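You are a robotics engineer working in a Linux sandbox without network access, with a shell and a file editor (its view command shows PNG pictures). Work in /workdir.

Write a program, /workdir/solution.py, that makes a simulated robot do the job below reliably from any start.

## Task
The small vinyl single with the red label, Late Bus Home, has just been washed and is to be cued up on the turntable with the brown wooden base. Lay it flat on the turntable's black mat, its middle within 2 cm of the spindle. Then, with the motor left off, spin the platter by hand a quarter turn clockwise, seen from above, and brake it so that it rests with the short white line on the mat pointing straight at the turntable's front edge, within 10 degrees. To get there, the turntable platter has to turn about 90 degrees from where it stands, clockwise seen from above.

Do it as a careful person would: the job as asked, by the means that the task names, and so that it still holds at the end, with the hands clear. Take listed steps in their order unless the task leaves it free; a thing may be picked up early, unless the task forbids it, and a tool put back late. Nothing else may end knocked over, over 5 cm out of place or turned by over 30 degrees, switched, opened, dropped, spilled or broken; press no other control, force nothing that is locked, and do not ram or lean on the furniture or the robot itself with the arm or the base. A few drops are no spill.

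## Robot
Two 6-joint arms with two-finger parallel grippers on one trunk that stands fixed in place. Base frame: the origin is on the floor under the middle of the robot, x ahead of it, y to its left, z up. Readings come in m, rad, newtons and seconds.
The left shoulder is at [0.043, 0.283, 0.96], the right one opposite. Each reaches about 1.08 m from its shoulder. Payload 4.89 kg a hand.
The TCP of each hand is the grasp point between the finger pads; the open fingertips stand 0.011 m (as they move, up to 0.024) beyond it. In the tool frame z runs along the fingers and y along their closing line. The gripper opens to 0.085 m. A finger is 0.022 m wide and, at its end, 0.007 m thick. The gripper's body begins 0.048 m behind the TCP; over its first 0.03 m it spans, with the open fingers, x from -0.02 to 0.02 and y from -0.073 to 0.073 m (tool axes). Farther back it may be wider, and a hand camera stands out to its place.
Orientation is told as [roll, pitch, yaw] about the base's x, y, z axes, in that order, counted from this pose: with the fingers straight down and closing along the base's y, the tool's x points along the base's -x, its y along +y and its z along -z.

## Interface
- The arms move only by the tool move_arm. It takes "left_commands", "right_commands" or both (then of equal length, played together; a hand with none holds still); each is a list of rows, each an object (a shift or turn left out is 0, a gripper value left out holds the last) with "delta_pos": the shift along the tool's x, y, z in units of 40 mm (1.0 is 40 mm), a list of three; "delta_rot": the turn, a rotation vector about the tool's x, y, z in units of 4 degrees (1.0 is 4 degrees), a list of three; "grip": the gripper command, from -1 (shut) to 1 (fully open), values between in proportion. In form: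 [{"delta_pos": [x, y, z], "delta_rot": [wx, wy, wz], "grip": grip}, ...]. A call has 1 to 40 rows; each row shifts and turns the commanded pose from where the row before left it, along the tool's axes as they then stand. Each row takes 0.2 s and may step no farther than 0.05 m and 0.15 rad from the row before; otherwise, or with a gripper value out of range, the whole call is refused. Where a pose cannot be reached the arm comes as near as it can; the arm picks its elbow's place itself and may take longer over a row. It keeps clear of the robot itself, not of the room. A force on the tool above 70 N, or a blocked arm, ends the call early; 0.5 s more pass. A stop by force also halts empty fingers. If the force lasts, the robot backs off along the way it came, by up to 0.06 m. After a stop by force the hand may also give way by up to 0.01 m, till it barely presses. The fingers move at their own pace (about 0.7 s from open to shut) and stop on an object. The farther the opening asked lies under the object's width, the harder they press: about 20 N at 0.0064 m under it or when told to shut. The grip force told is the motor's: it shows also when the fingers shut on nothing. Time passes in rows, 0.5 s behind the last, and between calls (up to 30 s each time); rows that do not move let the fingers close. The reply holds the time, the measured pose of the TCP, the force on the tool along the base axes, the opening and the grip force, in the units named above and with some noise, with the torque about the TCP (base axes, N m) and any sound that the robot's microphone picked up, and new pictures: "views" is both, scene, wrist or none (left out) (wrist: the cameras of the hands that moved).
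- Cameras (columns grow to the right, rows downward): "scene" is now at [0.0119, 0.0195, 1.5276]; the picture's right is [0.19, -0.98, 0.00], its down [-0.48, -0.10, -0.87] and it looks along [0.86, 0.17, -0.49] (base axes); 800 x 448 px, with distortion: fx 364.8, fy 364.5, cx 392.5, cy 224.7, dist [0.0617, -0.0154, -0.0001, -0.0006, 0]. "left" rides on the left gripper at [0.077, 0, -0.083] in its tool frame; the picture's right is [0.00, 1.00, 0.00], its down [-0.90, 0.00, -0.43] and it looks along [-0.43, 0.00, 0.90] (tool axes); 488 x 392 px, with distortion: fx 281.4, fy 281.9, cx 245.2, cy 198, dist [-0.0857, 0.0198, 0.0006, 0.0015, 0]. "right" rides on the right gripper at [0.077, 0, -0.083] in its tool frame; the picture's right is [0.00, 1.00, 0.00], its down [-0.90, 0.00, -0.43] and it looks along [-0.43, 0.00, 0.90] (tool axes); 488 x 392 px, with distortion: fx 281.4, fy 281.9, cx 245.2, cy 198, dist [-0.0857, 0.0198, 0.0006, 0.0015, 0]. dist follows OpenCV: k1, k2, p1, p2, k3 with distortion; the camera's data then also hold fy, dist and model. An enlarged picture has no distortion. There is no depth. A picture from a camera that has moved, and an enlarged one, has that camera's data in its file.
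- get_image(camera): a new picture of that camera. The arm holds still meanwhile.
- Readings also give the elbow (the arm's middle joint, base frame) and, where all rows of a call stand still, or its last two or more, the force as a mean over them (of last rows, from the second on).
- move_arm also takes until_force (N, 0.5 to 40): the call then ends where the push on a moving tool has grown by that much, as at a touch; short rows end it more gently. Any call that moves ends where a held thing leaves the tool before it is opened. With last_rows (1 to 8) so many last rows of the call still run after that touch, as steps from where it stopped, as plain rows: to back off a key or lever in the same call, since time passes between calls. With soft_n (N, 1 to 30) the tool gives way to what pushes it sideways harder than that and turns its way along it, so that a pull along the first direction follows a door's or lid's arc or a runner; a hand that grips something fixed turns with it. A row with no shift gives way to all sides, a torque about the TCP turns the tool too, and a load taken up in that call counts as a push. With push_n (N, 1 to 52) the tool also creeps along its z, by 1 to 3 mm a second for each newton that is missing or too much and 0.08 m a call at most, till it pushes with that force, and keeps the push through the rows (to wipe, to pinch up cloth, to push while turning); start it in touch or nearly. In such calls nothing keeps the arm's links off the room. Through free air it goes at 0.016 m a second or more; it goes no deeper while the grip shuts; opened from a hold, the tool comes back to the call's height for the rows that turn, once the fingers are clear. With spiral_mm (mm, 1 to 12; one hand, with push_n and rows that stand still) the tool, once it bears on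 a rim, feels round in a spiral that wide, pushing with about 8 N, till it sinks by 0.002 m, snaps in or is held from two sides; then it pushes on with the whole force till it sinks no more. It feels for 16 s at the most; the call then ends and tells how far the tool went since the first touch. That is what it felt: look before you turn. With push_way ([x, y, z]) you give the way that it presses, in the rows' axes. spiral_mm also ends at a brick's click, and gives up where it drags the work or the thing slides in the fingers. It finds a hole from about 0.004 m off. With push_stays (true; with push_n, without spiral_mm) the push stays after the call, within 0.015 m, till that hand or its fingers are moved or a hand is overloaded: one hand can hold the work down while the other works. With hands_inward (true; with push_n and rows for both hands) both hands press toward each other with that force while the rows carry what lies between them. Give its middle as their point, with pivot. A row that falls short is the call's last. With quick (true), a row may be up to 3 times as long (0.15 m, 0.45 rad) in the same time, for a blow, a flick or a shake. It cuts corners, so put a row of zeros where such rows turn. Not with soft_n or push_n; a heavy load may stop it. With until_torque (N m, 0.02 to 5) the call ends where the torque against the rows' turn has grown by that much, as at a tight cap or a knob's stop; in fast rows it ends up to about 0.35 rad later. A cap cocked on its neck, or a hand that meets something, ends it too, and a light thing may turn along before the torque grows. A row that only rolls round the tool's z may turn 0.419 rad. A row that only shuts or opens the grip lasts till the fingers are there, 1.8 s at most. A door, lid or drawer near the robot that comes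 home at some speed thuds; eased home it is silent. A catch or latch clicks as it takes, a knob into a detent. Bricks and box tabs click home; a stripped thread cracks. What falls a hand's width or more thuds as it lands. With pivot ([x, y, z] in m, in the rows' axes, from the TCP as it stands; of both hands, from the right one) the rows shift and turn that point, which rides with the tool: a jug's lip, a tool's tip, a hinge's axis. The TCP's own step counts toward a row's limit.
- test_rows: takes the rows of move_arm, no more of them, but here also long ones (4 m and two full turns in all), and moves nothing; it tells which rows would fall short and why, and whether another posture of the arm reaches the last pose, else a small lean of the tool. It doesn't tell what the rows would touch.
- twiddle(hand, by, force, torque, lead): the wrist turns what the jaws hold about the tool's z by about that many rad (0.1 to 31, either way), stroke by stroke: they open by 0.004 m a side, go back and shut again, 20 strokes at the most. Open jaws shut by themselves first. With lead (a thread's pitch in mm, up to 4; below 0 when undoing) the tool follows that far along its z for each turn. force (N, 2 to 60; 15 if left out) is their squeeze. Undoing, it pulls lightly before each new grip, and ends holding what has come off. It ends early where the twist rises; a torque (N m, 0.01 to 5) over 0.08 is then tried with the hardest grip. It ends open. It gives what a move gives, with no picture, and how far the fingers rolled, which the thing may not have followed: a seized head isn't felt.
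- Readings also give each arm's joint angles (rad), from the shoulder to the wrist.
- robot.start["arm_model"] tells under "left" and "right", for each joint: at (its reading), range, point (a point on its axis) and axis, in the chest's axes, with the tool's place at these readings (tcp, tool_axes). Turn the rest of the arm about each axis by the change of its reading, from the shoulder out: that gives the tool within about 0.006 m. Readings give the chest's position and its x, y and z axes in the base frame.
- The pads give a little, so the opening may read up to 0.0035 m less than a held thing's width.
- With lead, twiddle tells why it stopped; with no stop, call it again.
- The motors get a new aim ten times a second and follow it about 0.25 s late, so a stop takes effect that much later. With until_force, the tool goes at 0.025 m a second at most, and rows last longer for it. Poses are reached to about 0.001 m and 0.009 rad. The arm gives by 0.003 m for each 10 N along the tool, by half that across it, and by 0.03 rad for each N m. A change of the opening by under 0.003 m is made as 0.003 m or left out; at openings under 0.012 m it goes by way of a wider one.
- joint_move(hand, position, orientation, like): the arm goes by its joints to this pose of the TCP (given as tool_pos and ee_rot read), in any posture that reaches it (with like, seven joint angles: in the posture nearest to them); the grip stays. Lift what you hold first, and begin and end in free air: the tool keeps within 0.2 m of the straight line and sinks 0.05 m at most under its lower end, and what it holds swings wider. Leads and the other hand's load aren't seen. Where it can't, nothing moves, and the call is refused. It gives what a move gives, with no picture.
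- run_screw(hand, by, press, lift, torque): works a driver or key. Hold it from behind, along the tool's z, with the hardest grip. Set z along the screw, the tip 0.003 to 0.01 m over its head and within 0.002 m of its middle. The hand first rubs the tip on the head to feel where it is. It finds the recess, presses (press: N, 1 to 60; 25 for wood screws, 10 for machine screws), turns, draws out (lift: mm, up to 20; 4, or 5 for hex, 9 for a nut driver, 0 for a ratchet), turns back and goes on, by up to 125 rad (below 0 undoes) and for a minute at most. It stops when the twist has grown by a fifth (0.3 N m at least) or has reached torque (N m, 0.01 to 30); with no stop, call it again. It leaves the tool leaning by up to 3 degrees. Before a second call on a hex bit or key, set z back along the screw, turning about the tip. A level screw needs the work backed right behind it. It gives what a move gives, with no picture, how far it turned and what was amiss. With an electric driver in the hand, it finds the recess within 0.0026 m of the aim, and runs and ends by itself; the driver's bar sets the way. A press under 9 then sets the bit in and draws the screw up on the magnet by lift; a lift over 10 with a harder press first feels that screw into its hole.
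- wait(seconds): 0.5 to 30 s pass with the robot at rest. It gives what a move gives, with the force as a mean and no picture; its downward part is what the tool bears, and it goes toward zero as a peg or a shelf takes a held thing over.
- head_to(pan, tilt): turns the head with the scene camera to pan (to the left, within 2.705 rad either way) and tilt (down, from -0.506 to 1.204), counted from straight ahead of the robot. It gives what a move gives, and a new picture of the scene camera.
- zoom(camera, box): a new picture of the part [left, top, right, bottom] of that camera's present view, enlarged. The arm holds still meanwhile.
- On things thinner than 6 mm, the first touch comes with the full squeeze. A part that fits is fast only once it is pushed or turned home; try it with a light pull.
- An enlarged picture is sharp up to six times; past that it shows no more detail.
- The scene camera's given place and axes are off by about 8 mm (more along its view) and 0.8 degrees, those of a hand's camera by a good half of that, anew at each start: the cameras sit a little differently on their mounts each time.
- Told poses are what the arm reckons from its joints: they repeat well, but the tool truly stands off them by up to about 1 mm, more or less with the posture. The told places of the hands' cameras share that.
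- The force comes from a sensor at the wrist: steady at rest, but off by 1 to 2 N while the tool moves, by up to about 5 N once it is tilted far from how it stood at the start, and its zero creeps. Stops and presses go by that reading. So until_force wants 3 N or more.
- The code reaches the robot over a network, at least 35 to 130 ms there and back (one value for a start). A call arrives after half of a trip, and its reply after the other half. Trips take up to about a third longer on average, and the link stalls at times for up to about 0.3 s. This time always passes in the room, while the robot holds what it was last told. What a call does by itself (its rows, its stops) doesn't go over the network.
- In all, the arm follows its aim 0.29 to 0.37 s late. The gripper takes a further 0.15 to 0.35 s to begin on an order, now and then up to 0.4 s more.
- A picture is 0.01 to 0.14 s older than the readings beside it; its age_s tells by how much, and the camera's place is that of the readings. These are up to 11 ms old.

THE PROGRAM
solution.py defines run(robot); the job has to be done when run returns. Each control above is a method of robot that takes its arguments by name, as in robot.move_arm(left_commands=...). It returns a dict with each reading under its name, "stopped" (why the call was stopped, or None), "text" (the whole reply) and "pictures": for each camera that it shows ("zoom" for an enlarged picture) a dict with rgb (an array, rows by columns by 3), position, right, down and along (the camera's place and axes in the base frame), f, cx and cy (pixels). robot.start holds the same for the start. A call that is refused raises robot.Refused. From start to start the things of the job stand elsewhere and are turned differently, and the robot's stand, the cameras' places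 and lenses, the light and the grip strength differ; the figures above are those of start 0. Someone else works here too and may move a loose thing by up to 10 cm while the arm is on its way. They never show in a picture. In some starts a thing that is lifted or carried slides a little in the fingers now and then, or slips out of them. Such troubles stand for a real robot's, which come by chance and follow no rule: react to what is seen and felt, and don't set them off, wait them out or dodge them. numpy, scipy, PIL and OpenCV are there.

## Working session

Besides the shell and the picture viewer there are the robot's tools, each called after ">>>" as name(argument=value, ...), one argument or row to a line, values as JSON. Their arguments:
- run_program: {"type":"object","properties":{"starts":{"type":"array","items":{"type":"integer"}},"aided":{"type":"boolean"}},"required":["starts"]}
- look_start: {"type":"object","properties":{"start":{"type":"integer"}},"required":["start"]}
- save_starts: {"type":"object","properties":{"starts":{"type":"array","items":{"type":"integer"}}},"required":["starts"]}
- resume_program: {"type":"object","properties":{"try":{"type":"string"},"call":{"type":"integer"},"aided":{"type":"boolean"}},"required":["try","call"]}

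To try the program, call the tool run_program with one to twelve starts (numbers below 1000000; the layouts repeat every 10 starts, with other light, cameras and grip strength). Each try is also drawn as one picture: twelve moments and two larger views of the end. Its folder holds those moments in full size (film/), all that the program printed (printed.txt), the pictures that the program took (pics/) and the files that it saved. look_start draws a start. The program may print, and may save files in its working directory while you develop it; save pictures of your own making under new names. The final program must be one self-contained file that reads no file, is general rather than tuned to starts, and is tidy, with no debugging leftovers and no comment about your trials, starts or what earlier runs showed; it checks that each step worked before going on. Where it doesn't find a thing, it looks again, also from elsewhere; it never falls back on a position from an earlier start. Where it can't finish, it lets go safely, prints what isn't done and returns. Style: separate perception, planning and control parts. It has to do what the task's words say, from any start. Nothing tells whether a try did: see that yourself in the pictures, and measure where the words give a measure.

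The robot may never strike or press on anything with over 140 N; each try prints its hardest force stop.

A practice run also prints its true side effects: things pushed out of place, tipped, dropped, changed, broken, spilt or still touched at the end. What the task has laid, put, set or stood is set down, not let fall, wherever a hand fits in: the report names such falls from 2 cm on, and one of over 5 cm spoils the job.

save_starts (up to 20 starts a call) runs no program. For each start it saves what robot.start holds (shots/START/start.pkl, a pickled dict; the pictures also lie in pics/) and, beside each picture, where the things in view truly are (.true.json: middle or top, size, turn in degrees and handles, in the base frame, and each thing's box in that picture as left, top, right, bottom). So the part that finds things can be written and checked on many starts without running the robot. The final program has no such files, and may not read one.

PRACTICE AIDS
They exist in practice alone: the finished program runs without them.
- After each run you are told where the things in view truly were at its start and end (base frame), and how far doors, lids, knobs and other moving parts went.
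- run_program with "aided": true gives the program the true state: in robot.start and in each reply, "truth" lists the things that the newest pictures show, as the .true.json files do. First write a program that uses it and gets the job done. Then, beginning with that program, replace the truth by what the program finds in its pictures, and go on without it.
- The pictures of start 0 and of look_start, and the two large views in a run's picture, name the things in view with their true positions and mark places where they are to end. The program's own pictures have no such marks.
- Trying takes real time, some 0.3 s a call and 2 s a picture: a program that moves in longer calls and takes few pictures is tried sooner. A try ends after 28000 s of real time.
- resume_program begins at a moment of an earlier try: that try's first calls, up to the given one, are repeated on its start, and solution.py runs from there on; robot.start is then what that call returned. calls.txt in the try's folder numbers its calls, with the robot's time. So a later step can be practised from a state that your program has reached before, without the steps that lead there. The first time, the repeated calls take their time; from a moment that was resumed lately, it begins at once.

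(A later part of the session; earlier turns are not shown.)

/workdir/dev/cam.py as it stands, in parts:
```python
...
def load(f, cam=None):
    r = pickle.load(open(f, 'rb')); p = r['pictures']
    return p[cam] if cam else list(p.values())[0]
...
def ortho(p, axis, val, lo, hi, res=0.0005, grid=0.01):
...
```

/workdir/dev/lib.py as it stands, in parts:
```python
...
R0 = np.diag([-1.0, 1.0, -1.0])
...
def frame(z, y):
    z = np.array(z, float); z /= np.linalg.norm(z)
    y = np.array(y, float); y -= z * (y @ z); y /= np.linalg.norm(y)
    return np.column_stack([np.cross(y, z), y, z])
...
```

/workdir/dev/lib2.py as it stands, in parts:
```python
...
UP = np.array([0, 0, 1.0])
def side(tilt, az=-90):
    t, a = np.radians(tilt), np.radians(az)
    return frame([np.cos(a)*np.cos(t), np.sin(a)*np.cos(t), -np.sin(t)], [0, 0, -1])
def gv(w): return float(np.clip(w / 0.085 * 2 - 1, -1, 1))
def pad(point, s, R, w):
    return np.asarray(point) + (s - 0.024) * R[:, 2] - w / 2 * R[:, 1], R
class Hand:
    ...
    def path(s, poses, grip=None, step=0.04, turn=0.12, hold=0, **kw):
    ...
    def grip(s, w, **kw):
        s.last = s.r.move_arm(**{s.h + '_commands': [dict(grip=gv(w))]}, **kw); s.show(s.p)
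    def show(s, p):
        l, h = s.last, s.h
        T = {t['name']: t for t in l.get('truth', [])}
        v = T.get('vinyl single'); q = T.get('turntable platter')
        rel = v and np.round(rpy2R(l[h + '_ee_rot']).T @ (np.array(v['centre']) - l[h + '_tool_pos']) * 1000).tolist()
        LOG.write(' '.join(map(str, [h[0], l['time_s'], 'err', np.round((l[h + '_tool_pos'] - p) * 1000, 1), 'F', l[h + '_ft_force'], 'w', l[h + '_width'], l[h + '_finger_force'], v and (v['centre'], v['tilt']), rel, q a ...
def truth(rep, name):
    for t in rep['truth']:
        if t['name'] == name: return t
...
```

```bash
cd /workdir; sed -n '15,24p' runs/006_start1/log.txt | cut -c1-75; ls runs/006_start1/film runs/006_start1/pics; cat > dev/kin.py <<'EOF'
import numpy as np
from scipy.spatial.transform import Rotation as Rot
class Kin:
    def __init__(s, start, h):
        m = start['arm_model'][h]; s.m = m
        s.A = np.array(start['chest axes']).T; s.o = np.array(start['chest position'])
        s.idx = [0,1,3,4,5,6]
    def fk(s, q):
        m = s.m; R = s.A.copy(); t = s.o.copy(); pts = []; axs = []
        for i in s.idx:
            p = np.array(m['point'][i]); a = np.array(m['axis'][i])
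            pts.append(R @ p + t); axs.append(R @ a)
            Q = Rot.from_rotvec(a * (q[i] - m['at'][i])).as_matrix()
            t = t + R @ (p - Q @ p); R = R @ Q
        return R @ m['tcp'] + t, R @ np.array(m['tool_axes']).T, np.array(pts), np.array(axs)
    def ik(s, p, R, q):
        q = np.array(q, float)
        for _ in range(100):
            P, Q, pts, axs = s.fk(q)
            e = np.r_[p - P, Rot.from_matrix(R @ Q.T).as_rotvec()]
            if np.abs(e).max() < 1e-5: break
            J = np.vstack([np.cross(axs, P - pts).T, axs.T])
            d = J.T @ np.linalg.solve(J @ J.T + 1e-5 * np.eye(6), e)
            q[s.idx] += d * min(1, 0.2 / np.abs(d).max())
        return q, np.abs(e).max()
EOF
python3 - <<'EOF'
import sys,pickle; sys.path.insert(0,'/workdir/dev')
from kin import *; from lib import *
import os; os.chdir('/tmp'); exec(open('/workdir/dev/lib2.py').read())
np.set_printoptions(precision=3,suppress=True,linewidth=200)
st=pickle.load(open('/workdir/shots/1/start.pkl','rb')); K=Kin(st,'left')
RAD=.0875
for S in ([.81,-.18,.914],[.81,-.23,.914],[.86,-.23,.914]):
  S=np.array(S)
  for az in (-110,-100,-90,-75):
    u=np.array([np.cos(np.radians(az)),np.sin(np.radians(az)),0])
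    def edge2(a): return S + RAD * u + 2 * RAD * (-np.cos(np.radians(a)) * u + np.sin(np.radians(a)) * UP)
    for a,t in [(18,18),(25,25),(4,28),(4,35)]:
        p,R=pad(edge2(a),0.03,side(t,az),0.002)
        q,e=K.ik(p,R,[0.12,0.2,0,1.62,2.07,0.45,0.28]); P,Q,pts,axs=K.fk(q)
        wc=P-0.242*Q[:,2]; w1=wc-0.1*axs[4]*np.sign(axs[4]@(wc-pts[4]))
        print(S[:2],az,a,t,'e%.3f'%e,'wc',wc-S,'w1',w1-S,'fore',pts[3]-S,'q',q[[3,4,5,6]])
EOF
```

```text
l 27.8 err [-0.5 -0.5  2.5] F [-1.4, -0.7, 1.3] w 0.0022 24.8 ([1.088, -0.1
l 29.6 err [ 0.2  2.1 14.8] F [-0.9, -0.9, 1.0] w 0.0022 24.4 ([1.088, -0.1
l 31.0 err [ 0.1  2.1 12. ] F [-0.9, -0.9, 1.4] w 0.0159 0.4 ([1.088, -0.14
l 32.0 err [1.7 3.  7.4] F [-0.8, -1.0, 1.6] w 0.0159 0.1 ([1.088, -0.143, 
l 33.6 err [-0.3 -0.4  0.1] F [-1.0, -0.8, 1.6] w 0.0159 0.3 ([1.088, -0.14
l 35.1 err [-0.3 -0.6 -0. ] F [-0.5, -1.3, 1.4] w 0.0159 0.1 ([1.088, -0.14
l 36.3 err [-0.6 -0.6  0.2] F [-0.4, -1.4, 0.8] w 0.0159 0.4 ([1.088, -0.14
l 38.3 err [-0.4 -0.9 -0. ] F [-0.5, -1.7, 1.0] w 0.0159 0.0 ([1.088, -0.14
l 42.9 err [-0.8 -0.2 -1. ] F [0.4, -1.0, 0.0] w 0.0159 0.0 ([0.81, -0.228,
r 45.9 err [-0.4 -0.   0.1] F [0.5, -0.8, 0.6] w 0.0 25.0 ([0.81, -0.228, 0
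runs/006_start1/film:
00_0s.png
01_3s.png
02_10s.png
03_16s.png
04_21s.png
05_28s.png
06_34s.png
07_43s.png
08_48s.png
09_57s.png
10_62s.png
11_63s.png

runs/006_start1/pics:
000_left.json
000_left.png
000_right.json
000_right.png
000_scene.json
000_scene.png
002_scene.json
002_scene.png
021_scene.json
021_scene.png
[ 0.81 -0.18] -110 18 18 e0.000 wc [0.103 0.285 0.128] w1 [0.014 0.304 0.168] fore [0.04  0.428 0.168] q [ 0.028  1.022  0.344 -0.436]
[ 0.81 -0.18] -110 25 25 e0.001 wc [0.096 0.268 0.174] w1 [0.002 0.289 0.2  ] fore [0.031 0.413 0.2  ] q [ 0.036  1.144  0.452 -0.284]
[ 0.81 -0.18] -110 4 28 e0.000 wc [0.101 0.277 0.124] w1 [0.006 0.298 0.148] fore [0.033 0.422 0.148] q [ 0.274  1.34   0.505 -0.28 ]
[ 0.81 -0.18] -110 4 35 e0.000 wc [0.096 0.263 0.148] w1 [-0.     0.286  0.165] fore [0.029 0.409 0.165] q [ 0.256  1.391  0.621 -0.203]
[ 0.81 -0.18] -100 18 18 e0.000 wc [0.053 0.298 0.128] w1 [-0.045  0.318  0.119] fore [-0.019  0.443  0.119] q [0.813 1.982 0.315 0.09 ]
[ 0.81 -0.18] -100 25 25 e0.000 wc [0.049 0.28  0.175] w1 [-0.048  0.302  0.164] fore [-0.019  0.426  0.164] q [0.752 1.913 0.439 0.117]
[ 0.81 -0.18] -100 4 28 e0.000 wc [0.051 0.29  0.124] w1 [-0.046  0.311  0.117] fore [-0.02   0.436  0.117] q [0.806 1.967 0.49  0.08 ]
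[ 0.81 -0.18] -100 4 35 e0.000 wc [0.049 0.276 0.148] w1 [-0.048  0.298  0.141] fore [-0.02   0.422  0.141] q [0.769 1.925 0.613 0.096]
[ 0.81 -0.18] -90 18 18 e0.000 wc [-0.     0.303  0.128] w1 [-0.082  0.321  0.074] fore [-0.056  0.445  0.074] q [1.029 2.639 0.376 0.604]
[ 0.81 -0.18] -90 25 25 e0.000 wc [-0.     0.285  0.175] w1 [-0.087  0.305  0.13 ] fore [-0.058  0.429  0.13 ] q [0.998 2.433 0.491 0.511]
[ 0.81 -0.18] -90 4 28 e0.000 wc [-0.     0.295  0.124] w1 [-0.09   0.315  0.086] fore [-0.063  0.439  0.086] q [1.052 2.453 0.532 0.444]
[ 0.81 -0.18] -90 4 35 e0.000 wc [-0.     0.28   0.148] w1 [-0.092  0.302  0.116] fore [-0.062  0.426  0.116] q [1.022 2.331 0.65  0.401]
[ 0.81 -0.18] -75 18 18 e0.000 wc [-0.078  0.293  0.128] w1 [-0.132  0.306  0.045] fore [-0.101  0.43   0.045] q [1.218 3.192 0.59  1.064]
[ 0.81 -0.18] -75 25 25 e0.000 wc [-0.074  0.275  0.175] w1 [-0.139  0.293  0.101] fore [-0.105  0.415  0.101] q [1.209 2.947 0.673 0.946]
[ 0.81 -0.18] -75 4 28 e0.000 wc [-0.076  0.285  0.124] w1 [-0.147  0.303  0.056] fore [-0.115  0.426  0.056] q [1.27  2.971 0.697 0.882]
[ 0.81 -0.18] -75 4 35 e0.000 wc [-0.072  0.27   0.148] w1 [-0.15   0.292  0.089] fore [-0.116  0.415  0.089] q [1.254 2.792 0.789 0.803]
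[ 0.81 -0.23] -110 18 18 e0.012 wc [0.09  0.288 0.126] w1 [-0.003  0.313  0.153] fore [0.029 0.436 0.153] q [ 0.143  1.246  0.326 -0.283]
[ 0.81 -0.23] -110 25 25 e0.016 wc [0.081 0.272 0.172] w1 [-0.014  0.299  0.186] fore [0.021 0.422 0.186] q [ 0.099  1.301  0.441 -0.163]
[ 0.81 -0.23] -110 4 28 e0.008 wc [0.091 0.28  0.123] w1 [-0.004  0.306  0.138] fore [0.029 0.429 0.138] q [ 0.143  1.382  0.495 -0.171]
[ 0.81 -0.23] -110 4 35 e0.011 wc [0.084 0.266 0.147] w1 [-0.012  0.294  0.156] fore [0.024 0.416 0.156] q [ 0.118  1.406  0.614 -0.112]
[ 0.81 -0.23] -100 18 18 e0.000 wc [0.053 0.298 0.128] w1 [-0.041  0.323  0.103] fore [-0.008  0.446  0.103] q [0.675 2.104 0.325 0.268]
[ 0.81 -0.23] -100 25 25 e0.000 wc [0.049 0.28  0.175] w1 [-0.044  0.307  0.152] fore [-0.009  0.429  0.153] q [0.605 1.972 0.448 0.246]
[ 0.81 -0.23] -100 4 28 e0.000 wc [0.051 0.29  0.124] w1 [-0.044  0.317  0.107] fore [-0.01   0.439  0.107] q [0.671 2.017 0.497 0.198]
[ 0.81 -0.23] -100 4 35 e0.000 wc [0.049 0.276 0.148] w1 [-0.046  0.303  0.133] fore [-0.01   0.425  0.133] q [0.625 1.942 0.62  0.193]
[ 0.81 -0.23] -90 18 18 e0.000 wc [-0.     0.303  0.128] w1 [-0.074  0.324  0.064] fore [-0.041  0.446  0.064] q [0.887 2.697 0.412 0.731]
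[ 0.81 -0.23] -90 25 25 e0.000 wc [-0.     0.285  0.175] w1 [-0.081  0.309  0.122] fore [-0.045  0.431  0.122] q [0.865 2.472 0.52  0.618]
[ 0.81 -0.23] -90 4 28 e0.000 wc [-0.     0.295  0.124] w1 [-0.085  0.319  0.078] fore [-0.05   0.442  0.078] q [0.929 2.491 0.557 0.549]
[ 0.81 -0.23] -90 4 35 e0.000 wc [-0.     0.28   0.148] w1 [-0.088  0.307  0.11 ] fore [-0.051  0.428  0.11 ] q [0.9   2.35  0.671 0.491]
[ 0.81 -0.23] -75 18 18 e0.000 wc [-0.078  0.293  0.128] w1 [-0.127  0.309  0.042] fore [-0.088  0.429  0.042] q [1.098 3.182 0.645 1.125]
[ 0.81 -0.23] -75 25 25 e0.000 wc [-0.074  0.275  0.175] w1 [-0.134  0.296  0.098] fore [-0.093  0.416  0.098] q [1.088 2.941 0.721 1.012]
[ 0.81 -0.23] -75 4 28 e0.000 wc [-0.076  0.285  0.124] w1 [-0.142  0.307  0.052] fore [-0.102  0.427  0.052] q [1.156 2.969 0.742 0.952]
[ 0.81 -0.23] -75 4 35 e0.000 wc [-0.072  0.27   0.148] w1 [-0.146  0.296  0.086] fore [-0.104  0.416  0.086] q [1.14  2.787 0.828 0.872]
[ 0.86 -0.23] -110 18 18 e0.058 wc [0.045 0.3   0.12 ] w1 [-0.048  0.323  0.15 ] fore [-0.017  0.446  0.15 ] q [ 0.115  1.199  0.33  -0.32 ]
[ 0.86 -0.23] -110 25 25 e0.061 wc [0.037 0.284 0.164] w1 [-0.058  0.31   0.182] fore [-0.025  0.432  0.182] q [ 0.075  1.266  0.444 -0.195]
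[ 0.86 -0.23] -110 4 28 e0.054 wc [0.047 0.292 0.118] w1 [-0.049  0.316  0.135] fore [-0.017  0.439  0.135] q [ 0.116  1.347  0.497 -0.199]
[ 0.86 -0.23] -110 4 35 e0.056 wc [0.04  0.279 0.141] w1 [-0.056  0.305  0.152] fore [-0.022  0.427  0.152] q [ 0.093  1.377  0.615 -0.137]
[ 0.86 -0.23] -100 18 18 e0.000 wc [0.053 0.298 0.128] w1 [-0.042  0.322  0.107] fore [-0.011  0.445  0.107] q [0.056 1.74  0.322 0.225]
[ 0.86 -0.23] -100 25 25 e0.009 wc [0.04  0.283 0.173] w1 [-0.055  0.309  0.154] fore [-0.022  0.431  0.154] q [0.127 1.696 0.445 0.212]
[ 0.86 -0.23] -100 4 28 e0.001 wc [0.051 0.291 0.124] w1 [-0.045  0.315  0.109] fore [-0.013  0.439  0.109] q [0.017 1.651 0.495 0.168]
[ 0.86 -0.23] -100 4 35 e0.006 wc [0.041 0.278 0.148] w1 [-0.055  0.304  0.134] fore [-0.021  0.427  0.134] q [0.143 1.673 0.617 0.166]
[ 0.86 -0.23] -90 18 18 e0.000 wc [-0.     0.303  0.128] w1 [-0.076  0.323  0.067] fore [-0.044  0.446  0.067] q [0.583 2.508 0.402 0.7  ]
[ 0.86 -0.23] -90 25 25 e0.000 wc [-0.     0.285  0.175] w1 [-0.083  0.308  0.124] fore [-0.049  0.43   0.124] q [0.549 2.285 0.511 0.59 ]
[ 0.86 -0.23] -90 4 28 e0.000 wc [-0.     0.295  0.124] w1 [-0.087  0.318  0.08 ] fore [-0.054  0.441  0.08 ] q [0.64  2.317 0.55  0.522]
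[ 0.86 -0.23] -90 4 35 e0.000 wc [-0.     0.28   0.148] w1 [-0.089  0.306  0.112] fore [-0.054  0.428  0.112] q [0.599 2.175 0.665 0.466]
[ 0.86 -0.23] -75 18 18 e0.000 wc [-0.078  0.293  0.128] w1 [-0.129  0.308  0.043] fore [-0.092  0.43   0.043] q [0.87  3.047 0.629 1.108]
[ 0.86 -0.23] -75 25 25 e0.000 wc [-0.074  0.275  0.175] w1 [-0.136  0.295  0.099] fore [-0.097  0.416  0.099] q [0.86  2.809 0.706 0.992]
[ 0.86 -0.23] -75 4 28 e0.000 wc [-0.076  0.285  0.124] w1 [-0.144  0.306  0.053] fore [-0.106  0.427  0.053] q [0.94  2.839 0.728 0.931]
[ 0.86 -0.23] -75 4 35 e0.000 wc [-0.072  0.27   0.148] w1 [-0.147  0.295  0.087] fore [-0.108  0.416  0.087] q [0.923 2.66  0.815 0.85 ]
```

View /workdir/runs/006_start1/film.png

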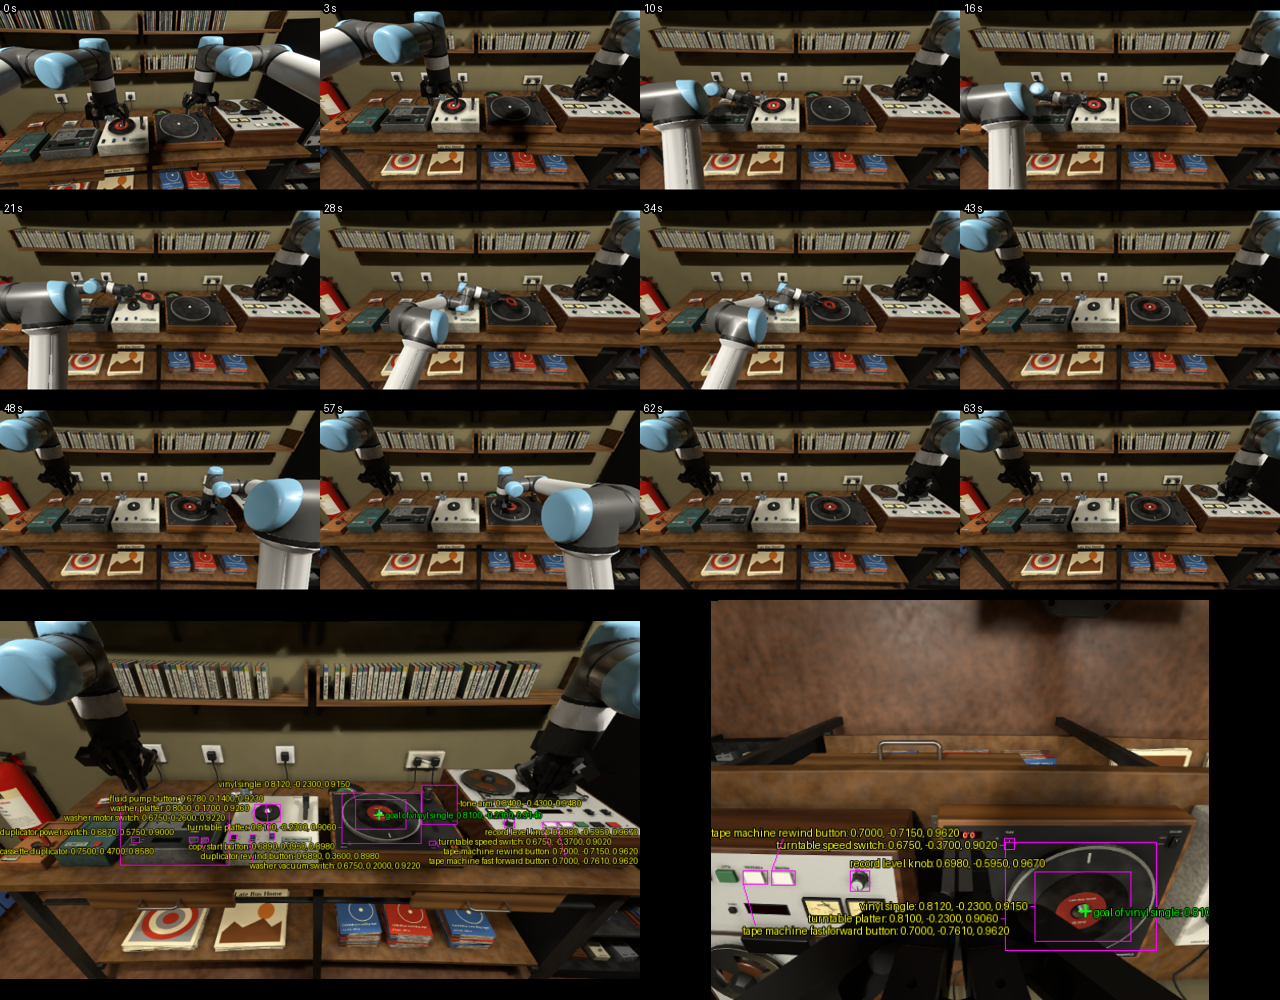

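```bash
cd /workdir; python3 -c "
import sys; sys.path.insert(0,'dev')
from cam import *
from PIL import Image
D='runs/003_start0/'
f=load(D+'f.pkl'); i=load(D+'i.pkl')
a=ortho(f,2,0.896,(0.60,-0.52),(1.0,0.08),0.0005,0.02)
b=ortho(i,2,0.896,(0.52,-0.2),(1.15,1.0),0.001,0.05)
w=min(a.shape[1],b.shape[1])
Image.fromarray((255*(np.vstack([a[:,:w],b[:,:w]])/255.)**0.7).astype(np.uint8)).save('pics/m.png')
"; grep -ho '{"name": "\(cassette duplicator\|record washer\|suction wand\|turntable"\|reel tape machine"\)[^}]*}' shots/*/pics/*.true.json | sort -u -t, -k1,1
```

```text
{"name": "cassette duplicator", "centre": [0.75, 0.52, 0.858], "size": [0.27, 0.2, 0.076], "yaw": -90.0, "tilt": 0, "foot_top_z": [0.82, 0.896], "box": [284, 154, 483, 281]}
{"name": "record washer", "centre": [0.78, 0.19, 0.905], "size": [0.3, 0.28, 0.17], "yaw": -90.0, "tilt": 0, "foot_top_z": [0.82, 0.99], "box": [46, 147, 267, 347]}
{"name": "suction wand", "centre": [0.819, 0.085, 0.947], "handles": [[0.84, 0.085, 0.968]], "moves": "turns", "axis": [0.0, 0.0, -1.0], "pivot": [0.84, 0.085, 0.936], "now": 0.0, "shut_open": [0.0, 72.0], "box": [76, 243, 96, 276]}
```

View /workdir/pics/m.png

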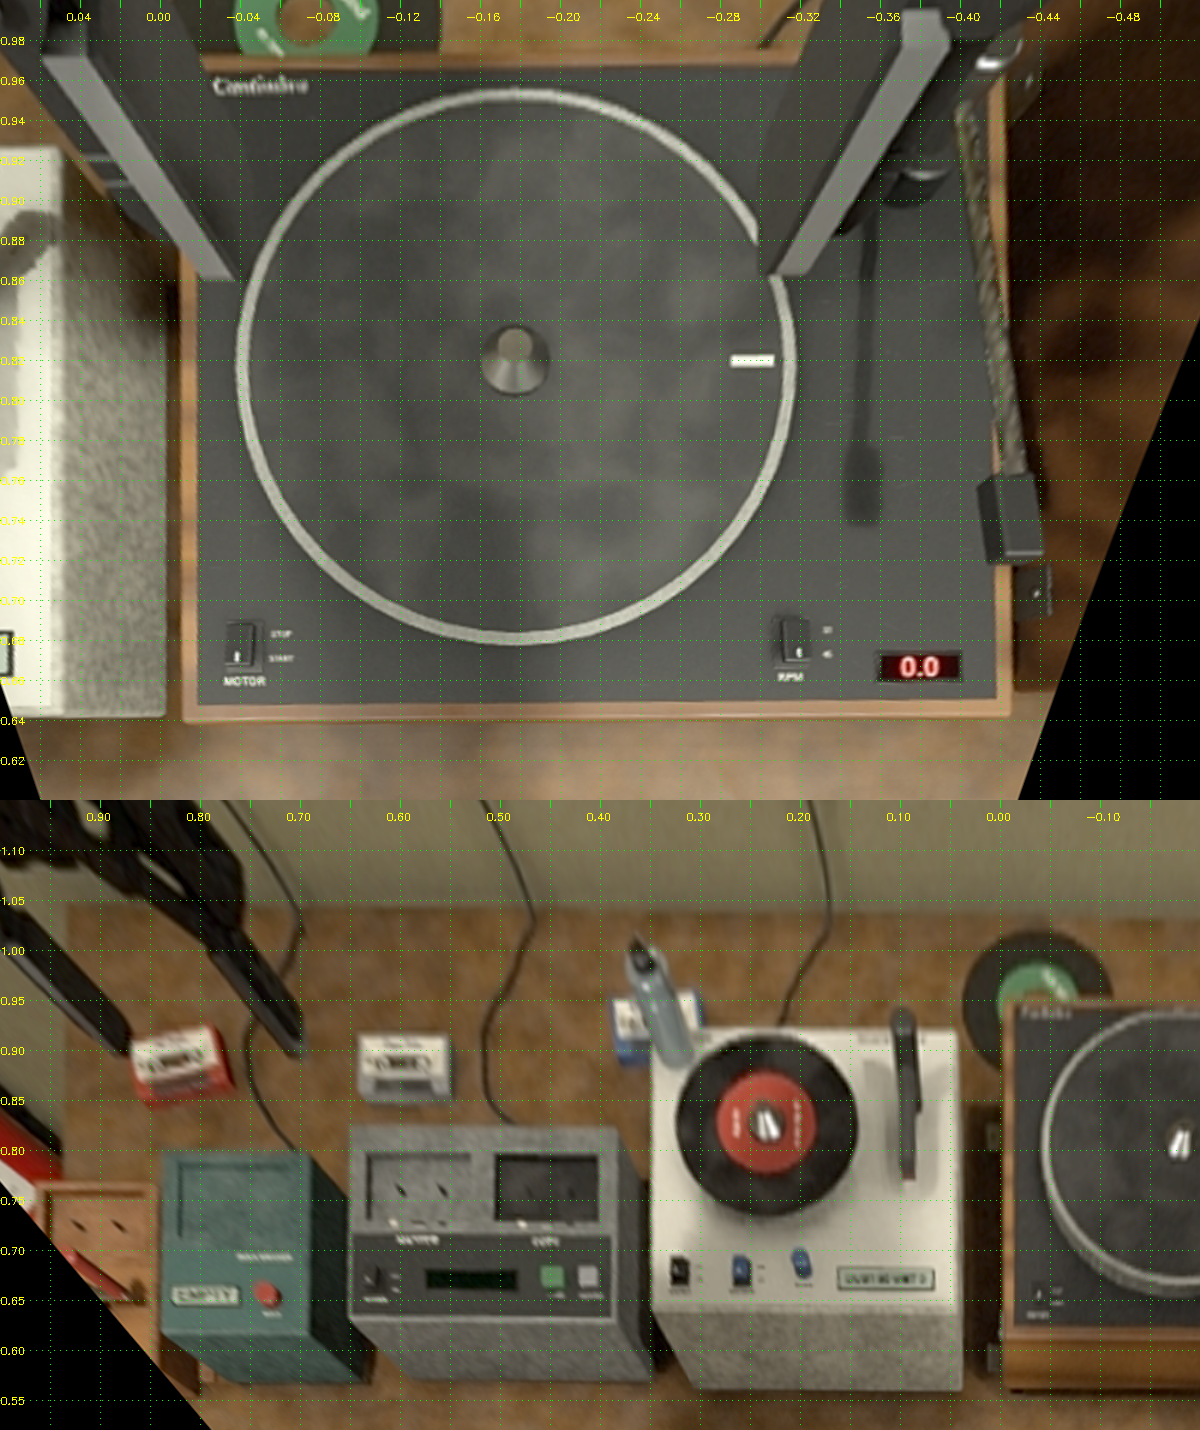

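```bash
cd /tmp; python3 - <<'EOF'
import sys,pickle; sys.path.insert(0,'/workdir/dev')
from kin import *; from lib import *
exec(open('/workdir/dev/lib2.py').read())
np.set_printoptions(precision=3,suppress=True,linewidth=200)
st=pickle.load(open('/workdir/shots/1/start.pkl','rb')); K=Kin(st,'left')
RAD=.0875
def boxes(W,S):
    B={'wdeck':(W,(-.16,-.18,-.11),(.12,.12,-.015)),'wplat':(W,(-.043,-.043,-.02),(.043,.043,0)),'wcone':(W,(-.016,-.016,0),(.016,.016,.013)),
    'wsw':(W,(-.14,-.045,-.02),(-.11,.10,0)),'wand':(W,(-.07,-.145,-.02),(.07,-.125,.022)),'post':(W,(.028,-.147,-.02),(.052,-.123,.045)),'bottle':(W,(.06,.07,-.02),(.1,.115,.06)),
    'dup':(W,(-.15,.165,-.11),(.05,.7,-.027)),'tdeck':(S,(-.17,-.245,-.09),(.16,.167,-.018)),'tplat':(S,(-.135,-.135,-.02),(.135,.135,0))}
    return {k:(o+lo,o+hi) for k,(o,lo,hi) in B.items()}
def spheres(q):
    P,Q,pts,axs=K.fk(q); z=Q[:,2]; wc=P-0.242*z; link=axs[4]*np.sign(axs[4]@(wc-pts[4])); w1=wc-0.1*link; f=pts[3]; el=pts[2]
    out=(f-w1)/np.linalg.norm(f-w1)
    s={'cap1':(w1-0.04*link,.045),'w1':(w1,.045),'w1f':((w1+f)/2,.045),'f':(f,.045),'fcap':(f+.04*out,.045),'wc':(wc,.045),'cap2':(wc-.04*z,.045),'cam':(P+Q@[.08,0,-.095],.028)}
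    for t in (.1,.2,.3,.5): s['fa%g'%t]=(f+(el-f)*t,.045)
    for t in (.09,.12,.15,.18,.21): s['g%g'%t]=(P-t*z,.042)
    return s
def clear(q,B):
    best=(9,)
    for n,(c,r) in spheres(q).items():
        for k,(lo,hi) in B.items():
            d=np.linalg.norm(c-np.clip(c,lo,hi))-r
            best=min(best,(round(d*1000),n,k))if len(best)>1 else (round(d*1000),n,k)
    return best
for W in ([.8,.22,.932],[.8,.17,.932],[.85,.17,.932]):
  W=np.array(W); S=W+[.01,-.4,-.018]; B=boxes(W,S)
  for az in (-100,-95,-90,-80):
    u=np.array([np.cos(np.radians(az)),np.sin(np.radians(az)),0])
    def edge2(a): return S + RAD * u + 2 * RAD * (-np.cos(np.radians(a)) * u + np.sin(np.radians(a)) * UP)
    def edge(a): return W + 0.043 * u + .1265 * (-np.cos(np.radians(a)) * u + np.sin(np.radians(a)) * UP)
    o=[]
    for f,a,t in [(edge,0,25),(edge,13,13),(edge,17,17),(edge2,25,25),(edge2,4,35),(edge2,4,40)]:
        p,R=pad(f(a),0.03,side(t,az),0.002)
        q,e=K.ik(p,R,[0.12,0.2,0,1.62,2.07,0.45,0.28]); o.append('%d/%d %s%s'%(a,t,clear(q,B),'!' if e>1e-3 or q[3]<.25 else ''))
    print(W[:2],az,' '.join(o).replace("'",''))
EOF
```

```text
[0.8  0.22] -100 0/25 (11, g0.09, bottle) 13/13 (13, g0.09, bottle) 17/17 (10, g0.09, bottle) 25/25 (48, g0.18, post) 4/35 (15, g0.18, post) 4/40 (26, g0.09, tplat)
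[0.8  0.22] -95 0/25 (21, g0.09, bottle) 13/13 (23, g0.09, bottle) 17/17 (21, g0.09, bottle) 25/25 (47, g0.18, post) 4/35 (14, g0.18, post) 4/40 (27, g0.09, tplat)
[0.8  0.22] -90 0/25 (22, g0.09, dup) 13/13 (33, g0.09, dup) 17/17 (32, g0.09, bottle) 25/25 (47, cap1, wand) 4/35 (16, g0.18, post) 4/40 (27, g0.09, tplat)
[0.8  0.22] -80 0/25 (21, g0.09, wdeck) 13/13 (33, g0.09, wdeck) 17/17 (43, g0.09, wdeck) 25/25 (34, cap1, wdeck) 4/35 (22, g0.09, tplat) 4/40 (26, g0.09, tplat)
[0.8  0.17] -100 0/25 (11, g0.09, bottle) 13/13 (13, g0.09, bottle) 17/17 (10, g0.09, bottle) 25/25 (44, fcap, bottle) 4/35 (15, g0.18, post) 4/40 (26, g0.09, tplat)
[0.8  0.17] -95 0/25 (21, g0.09, bottle) 13/13 (23, g0.09, bottle) 17/17 (21, g0.09, bottle) 25/25 (43, fcap, bottle) 4/35 (14, g0.18, post) 4/40 (27, g0.09, tplat)
[0.8  0.17] -90 0/25 (22, g0.09, dup) 13/13 (33, g0.09, dup) 17/17 (32, g0.09, bottle) 25/25 (38, cap1, wand) 4/35 (16, g0.18, post) 4/40 (27, g0.09, tplat)
[0.8  0.17] -80 0/25 (21, g0.09, wdeck) 13/13 (33, g0.09, wdeck) 17/17 (43, g0.09, wdeck) 25/25 (27, cap1, wdeck) 4/35 (22, cap1, wdeck) 4/40 (26, g0.09, tplat)
[0.85 0.17] -100 0/25 (11, g0.09, bottle) 13/13 (13, g0.09, bottle) 17/17 (10, g0.09, bottle) 25/25 (46, g0.15, post)! 4/35 (13, g0.18, post)! 4/40 (26, g0.09, tplat)!
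[0.85 0.17] -95 0/25 (21, g0.09, bottle) 13/13 (23, g0.09, bottle) 17/17 (21, g0.09, bottle) 25/25 (47, g0.18, post) 4/35 (14, g0.18, post) 4/40 (27, g0.09, tplat)
[0.85 0.17] -90 0/25 (22, g0.09, dup) 13/13 (33, g0.09, dup) 17/17 (32, g0.09, bottle) 25/25 (40, cap1, wand) 4/35 (16, g0.18, post) 4/40 (27, g0.09, tplat)
[0.85 0.17] -80 0/25 (21, g0.09, wdeck) 13/13 (33, g0.09, wdeck) 17/17 (43, g0.09, wdeck) 25/25 (29, cap1, wdeck) 4/35 (22, g0.09, tplat) 4/40 (26, g0.09, tplat)
```

```bash
cd /workdir; python3 - <<'EOF'
s=open('dev/lib2.py').read()
s=s.replace("T = {t['name']: t for t in l.get('truth', [])}","T = {t['name']: t for t in l.get('truth', [])[::-1]}")
open('dev/lib2.py','w').write(s)
EOF
cat > dev/e5.py <<'EOF'
def lean(tilt, az):
    t, a = np.radians(tilt), np.radians(az)
    return frame([np.cos(a)*np.cos(t), np.sin(a)*np.cos(t), -np.sin(t)], [-np.sin(a), np.cos(a), 0])
def look(X, R, d):
    a = np.radians(16)
    return X - R @ (np.array([0.077, 0, -0.083]) + d * np.array([-np.sin(a), 0, np.cos(a)])), R
def keep(r, name): pickle.dump(r, open(name + '.pkl', 'wb')); return r
def zoom(robot, c, X, half):
    v = np.array([c['right'], c['down'], c['along']]) @ (X - c['position'])
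    u, w = c['cx'] + c['f'] * v[0] / v[2], c['cy'] + c['f'] * v[1] / v[2]
    h = half * c['f'] / v[2]
    return robot.zoom(camera='scene', box=[int(u - h), int(w - h * .56), int(u + h), int(w + h * .56)])
def run(robot):
    L, Rh = Hand(robot, 'left'), Hand(robot, 'right')
    Rh.path([([0.45, -0.48, 1.2], R0)]); L.path([([0.45, 0.48, 1.2], R0)])
    r = keep(robot.head_to(pan=0.0, tilt=0.6), 'head'); cam = r['pictures']['scene']
    C = np.array(truth(r, 'vinyl single')['centre']) - [0, 0, 0.001]
    S = np.array(truth(r, 'turntable mat')['top'])
    keep(zoom(robot, cam, C, 0.19), 'zC'); keep(zoom(robot, cam, S, 0.26), 'zS')
    for i, (X, R, d) in enumerate([(C, lean(85, 0), 0.27), (S, lean(55, -30), 0.36), (S, side(50, -70), 0.36), (C, side(55, -60), 0.27), (C, side(32), 0.27)]):
        keep(L.path([look(X, R, d)], views='wrist', hold=1), 'v%d' % i)
    u = np.array([0, -1.0, 0]); RAD = 0.0875; w = 0.022
    rim = C - RAD * u
    R = side(25)
    L.path([pad(rim - 0.012 * u + 0.03 * UP, 0, R, w)], grip=gv(w))
    L.path([pad(rim - 0.012 * u - 0.004 * UP, 0, R, w)], step=0.005, until_force=5)
    L.path([pad(rim, 0.0095, R, w), pad(rim + 0.010 * UP + 0.004 * u, 0.034, R, w)], step=0.005, until_force=5)
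    lever = RAD + 0.043 - 0.004
    def edge(a): return C + 0.043 * u + lever * (-np.cos(np.radians(a)) * u + np.sin(np.radians(a)) * UP)
    R = side(14)
    L.path([pad(edge(14), 0.034, R, 0.002)], step=0.005, turn=0.05)
    L.grip(0)
    L.path([(L.p + 0.03 * UP, R)], step=0.015)
    def edge2(a): return S + RAD * u + 2 * RAD * (-np.cos(np.radians(a)) * u + np.sin(np.radians(a)) * UP)
    R2 = side(25)
    p, _ = pad(edge2(25), 0.03, R2, 0.002)
    L.path([(L.p + 0.055 * UP, side(18))], step=0.015)
    keep(zoom(robot, cam, C + 0.08 * UP, 0.19), 'zLift')
    p0 = L.p; p1 = np.array([p[0], p[1], L.p[2] + 0.02])
    for i in range(1, 5): L.path([(p0 + (p1 - p0) * i / 4, side(18 + 7 * i / 4))], step=0.025)
    L.path([(p + 0.015 * UP, R2)], step=0.01)
    keep(L.last, 'heldpose')
    r = keep(zoom(robot, cam, S + 0.05 * UP, 0.22), 'zHeld')
    v = np.array(truth(r, 'vinyl single')['centre'])
    rel = R2.T @ (v - L.last['left_tool_pos'])
    if L.last['left_width'] < 0.001:
        keep(robot.get_image(camera='scene'), 'lost'); print('LOST', v); return
    s0 = 0.024 - (rel[2] - RAD); off = -rel[0] * R2[:, 0]
    L.path([pad(edge2(25) + off + 0.001 * UP, s0, R2, 0.002)], step=0.005)
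    L.grip(0.016)
    for a, s, t in [(20, s0, 28), (12, min(s0, 0.016), 34), (6, min(s0, 0.010), 39), (3.6, 0.005, 40)]:
        L.path([pad(edge2(a) + off, s, side(t), 0.016)], step=0.005, turn=0.04)
    L.path([(L.p - 0.018 * u, L.R)], step=0.004)
    L.path([(L.p + 0.1 * UP - 0.02 * u, L.R), ([0.45, 0.48, 1.2], R0)], grip=gv(0.016))
    keep(zoom(robot, cam, S, 0.26), 'zLaid')
    def at(a): return S + 0.112 * np.array([np.cos(np.radians(a)), np.sin(np.radians(a)), 0])
    def yaw(a): return Rot.from_euler('z', a - 180, degrees=True).as_matrix() @ R0
    Rh.path([(at(225) + 0.1 * UP, yaw(225)), (at(225) + 0.034 * UP, yaw(225))], grip=-1)
    Rh.path([(at(225) + 0.015 * UP, yaw(225))], step=0.002, until_force=4)
    z = Rh.p[2] - S[2]
    Rh.path([(Rh.p, Rh.R)], hold=3, push_n=6)
    Rh.path([(at(a) + z * UP, yaw(a)) for a in np.arange(222, 134, -3)], hold=3, push_n=6)
    Rh.path([(Rh.p + 0.01 * UP, Rh.R)], step=0.003)
    Rh.path([(Rh.p + 0.1 * UP, Rh.R), ([0.45, -0.48, 1.2], R0)])
    keep(zoom(robot, cam, S, 0.26), 'zEnd')
EOF
cat dev/lib.py dev/lib2.py dev/e5.py > solution.py
```

```text
(no output)
```

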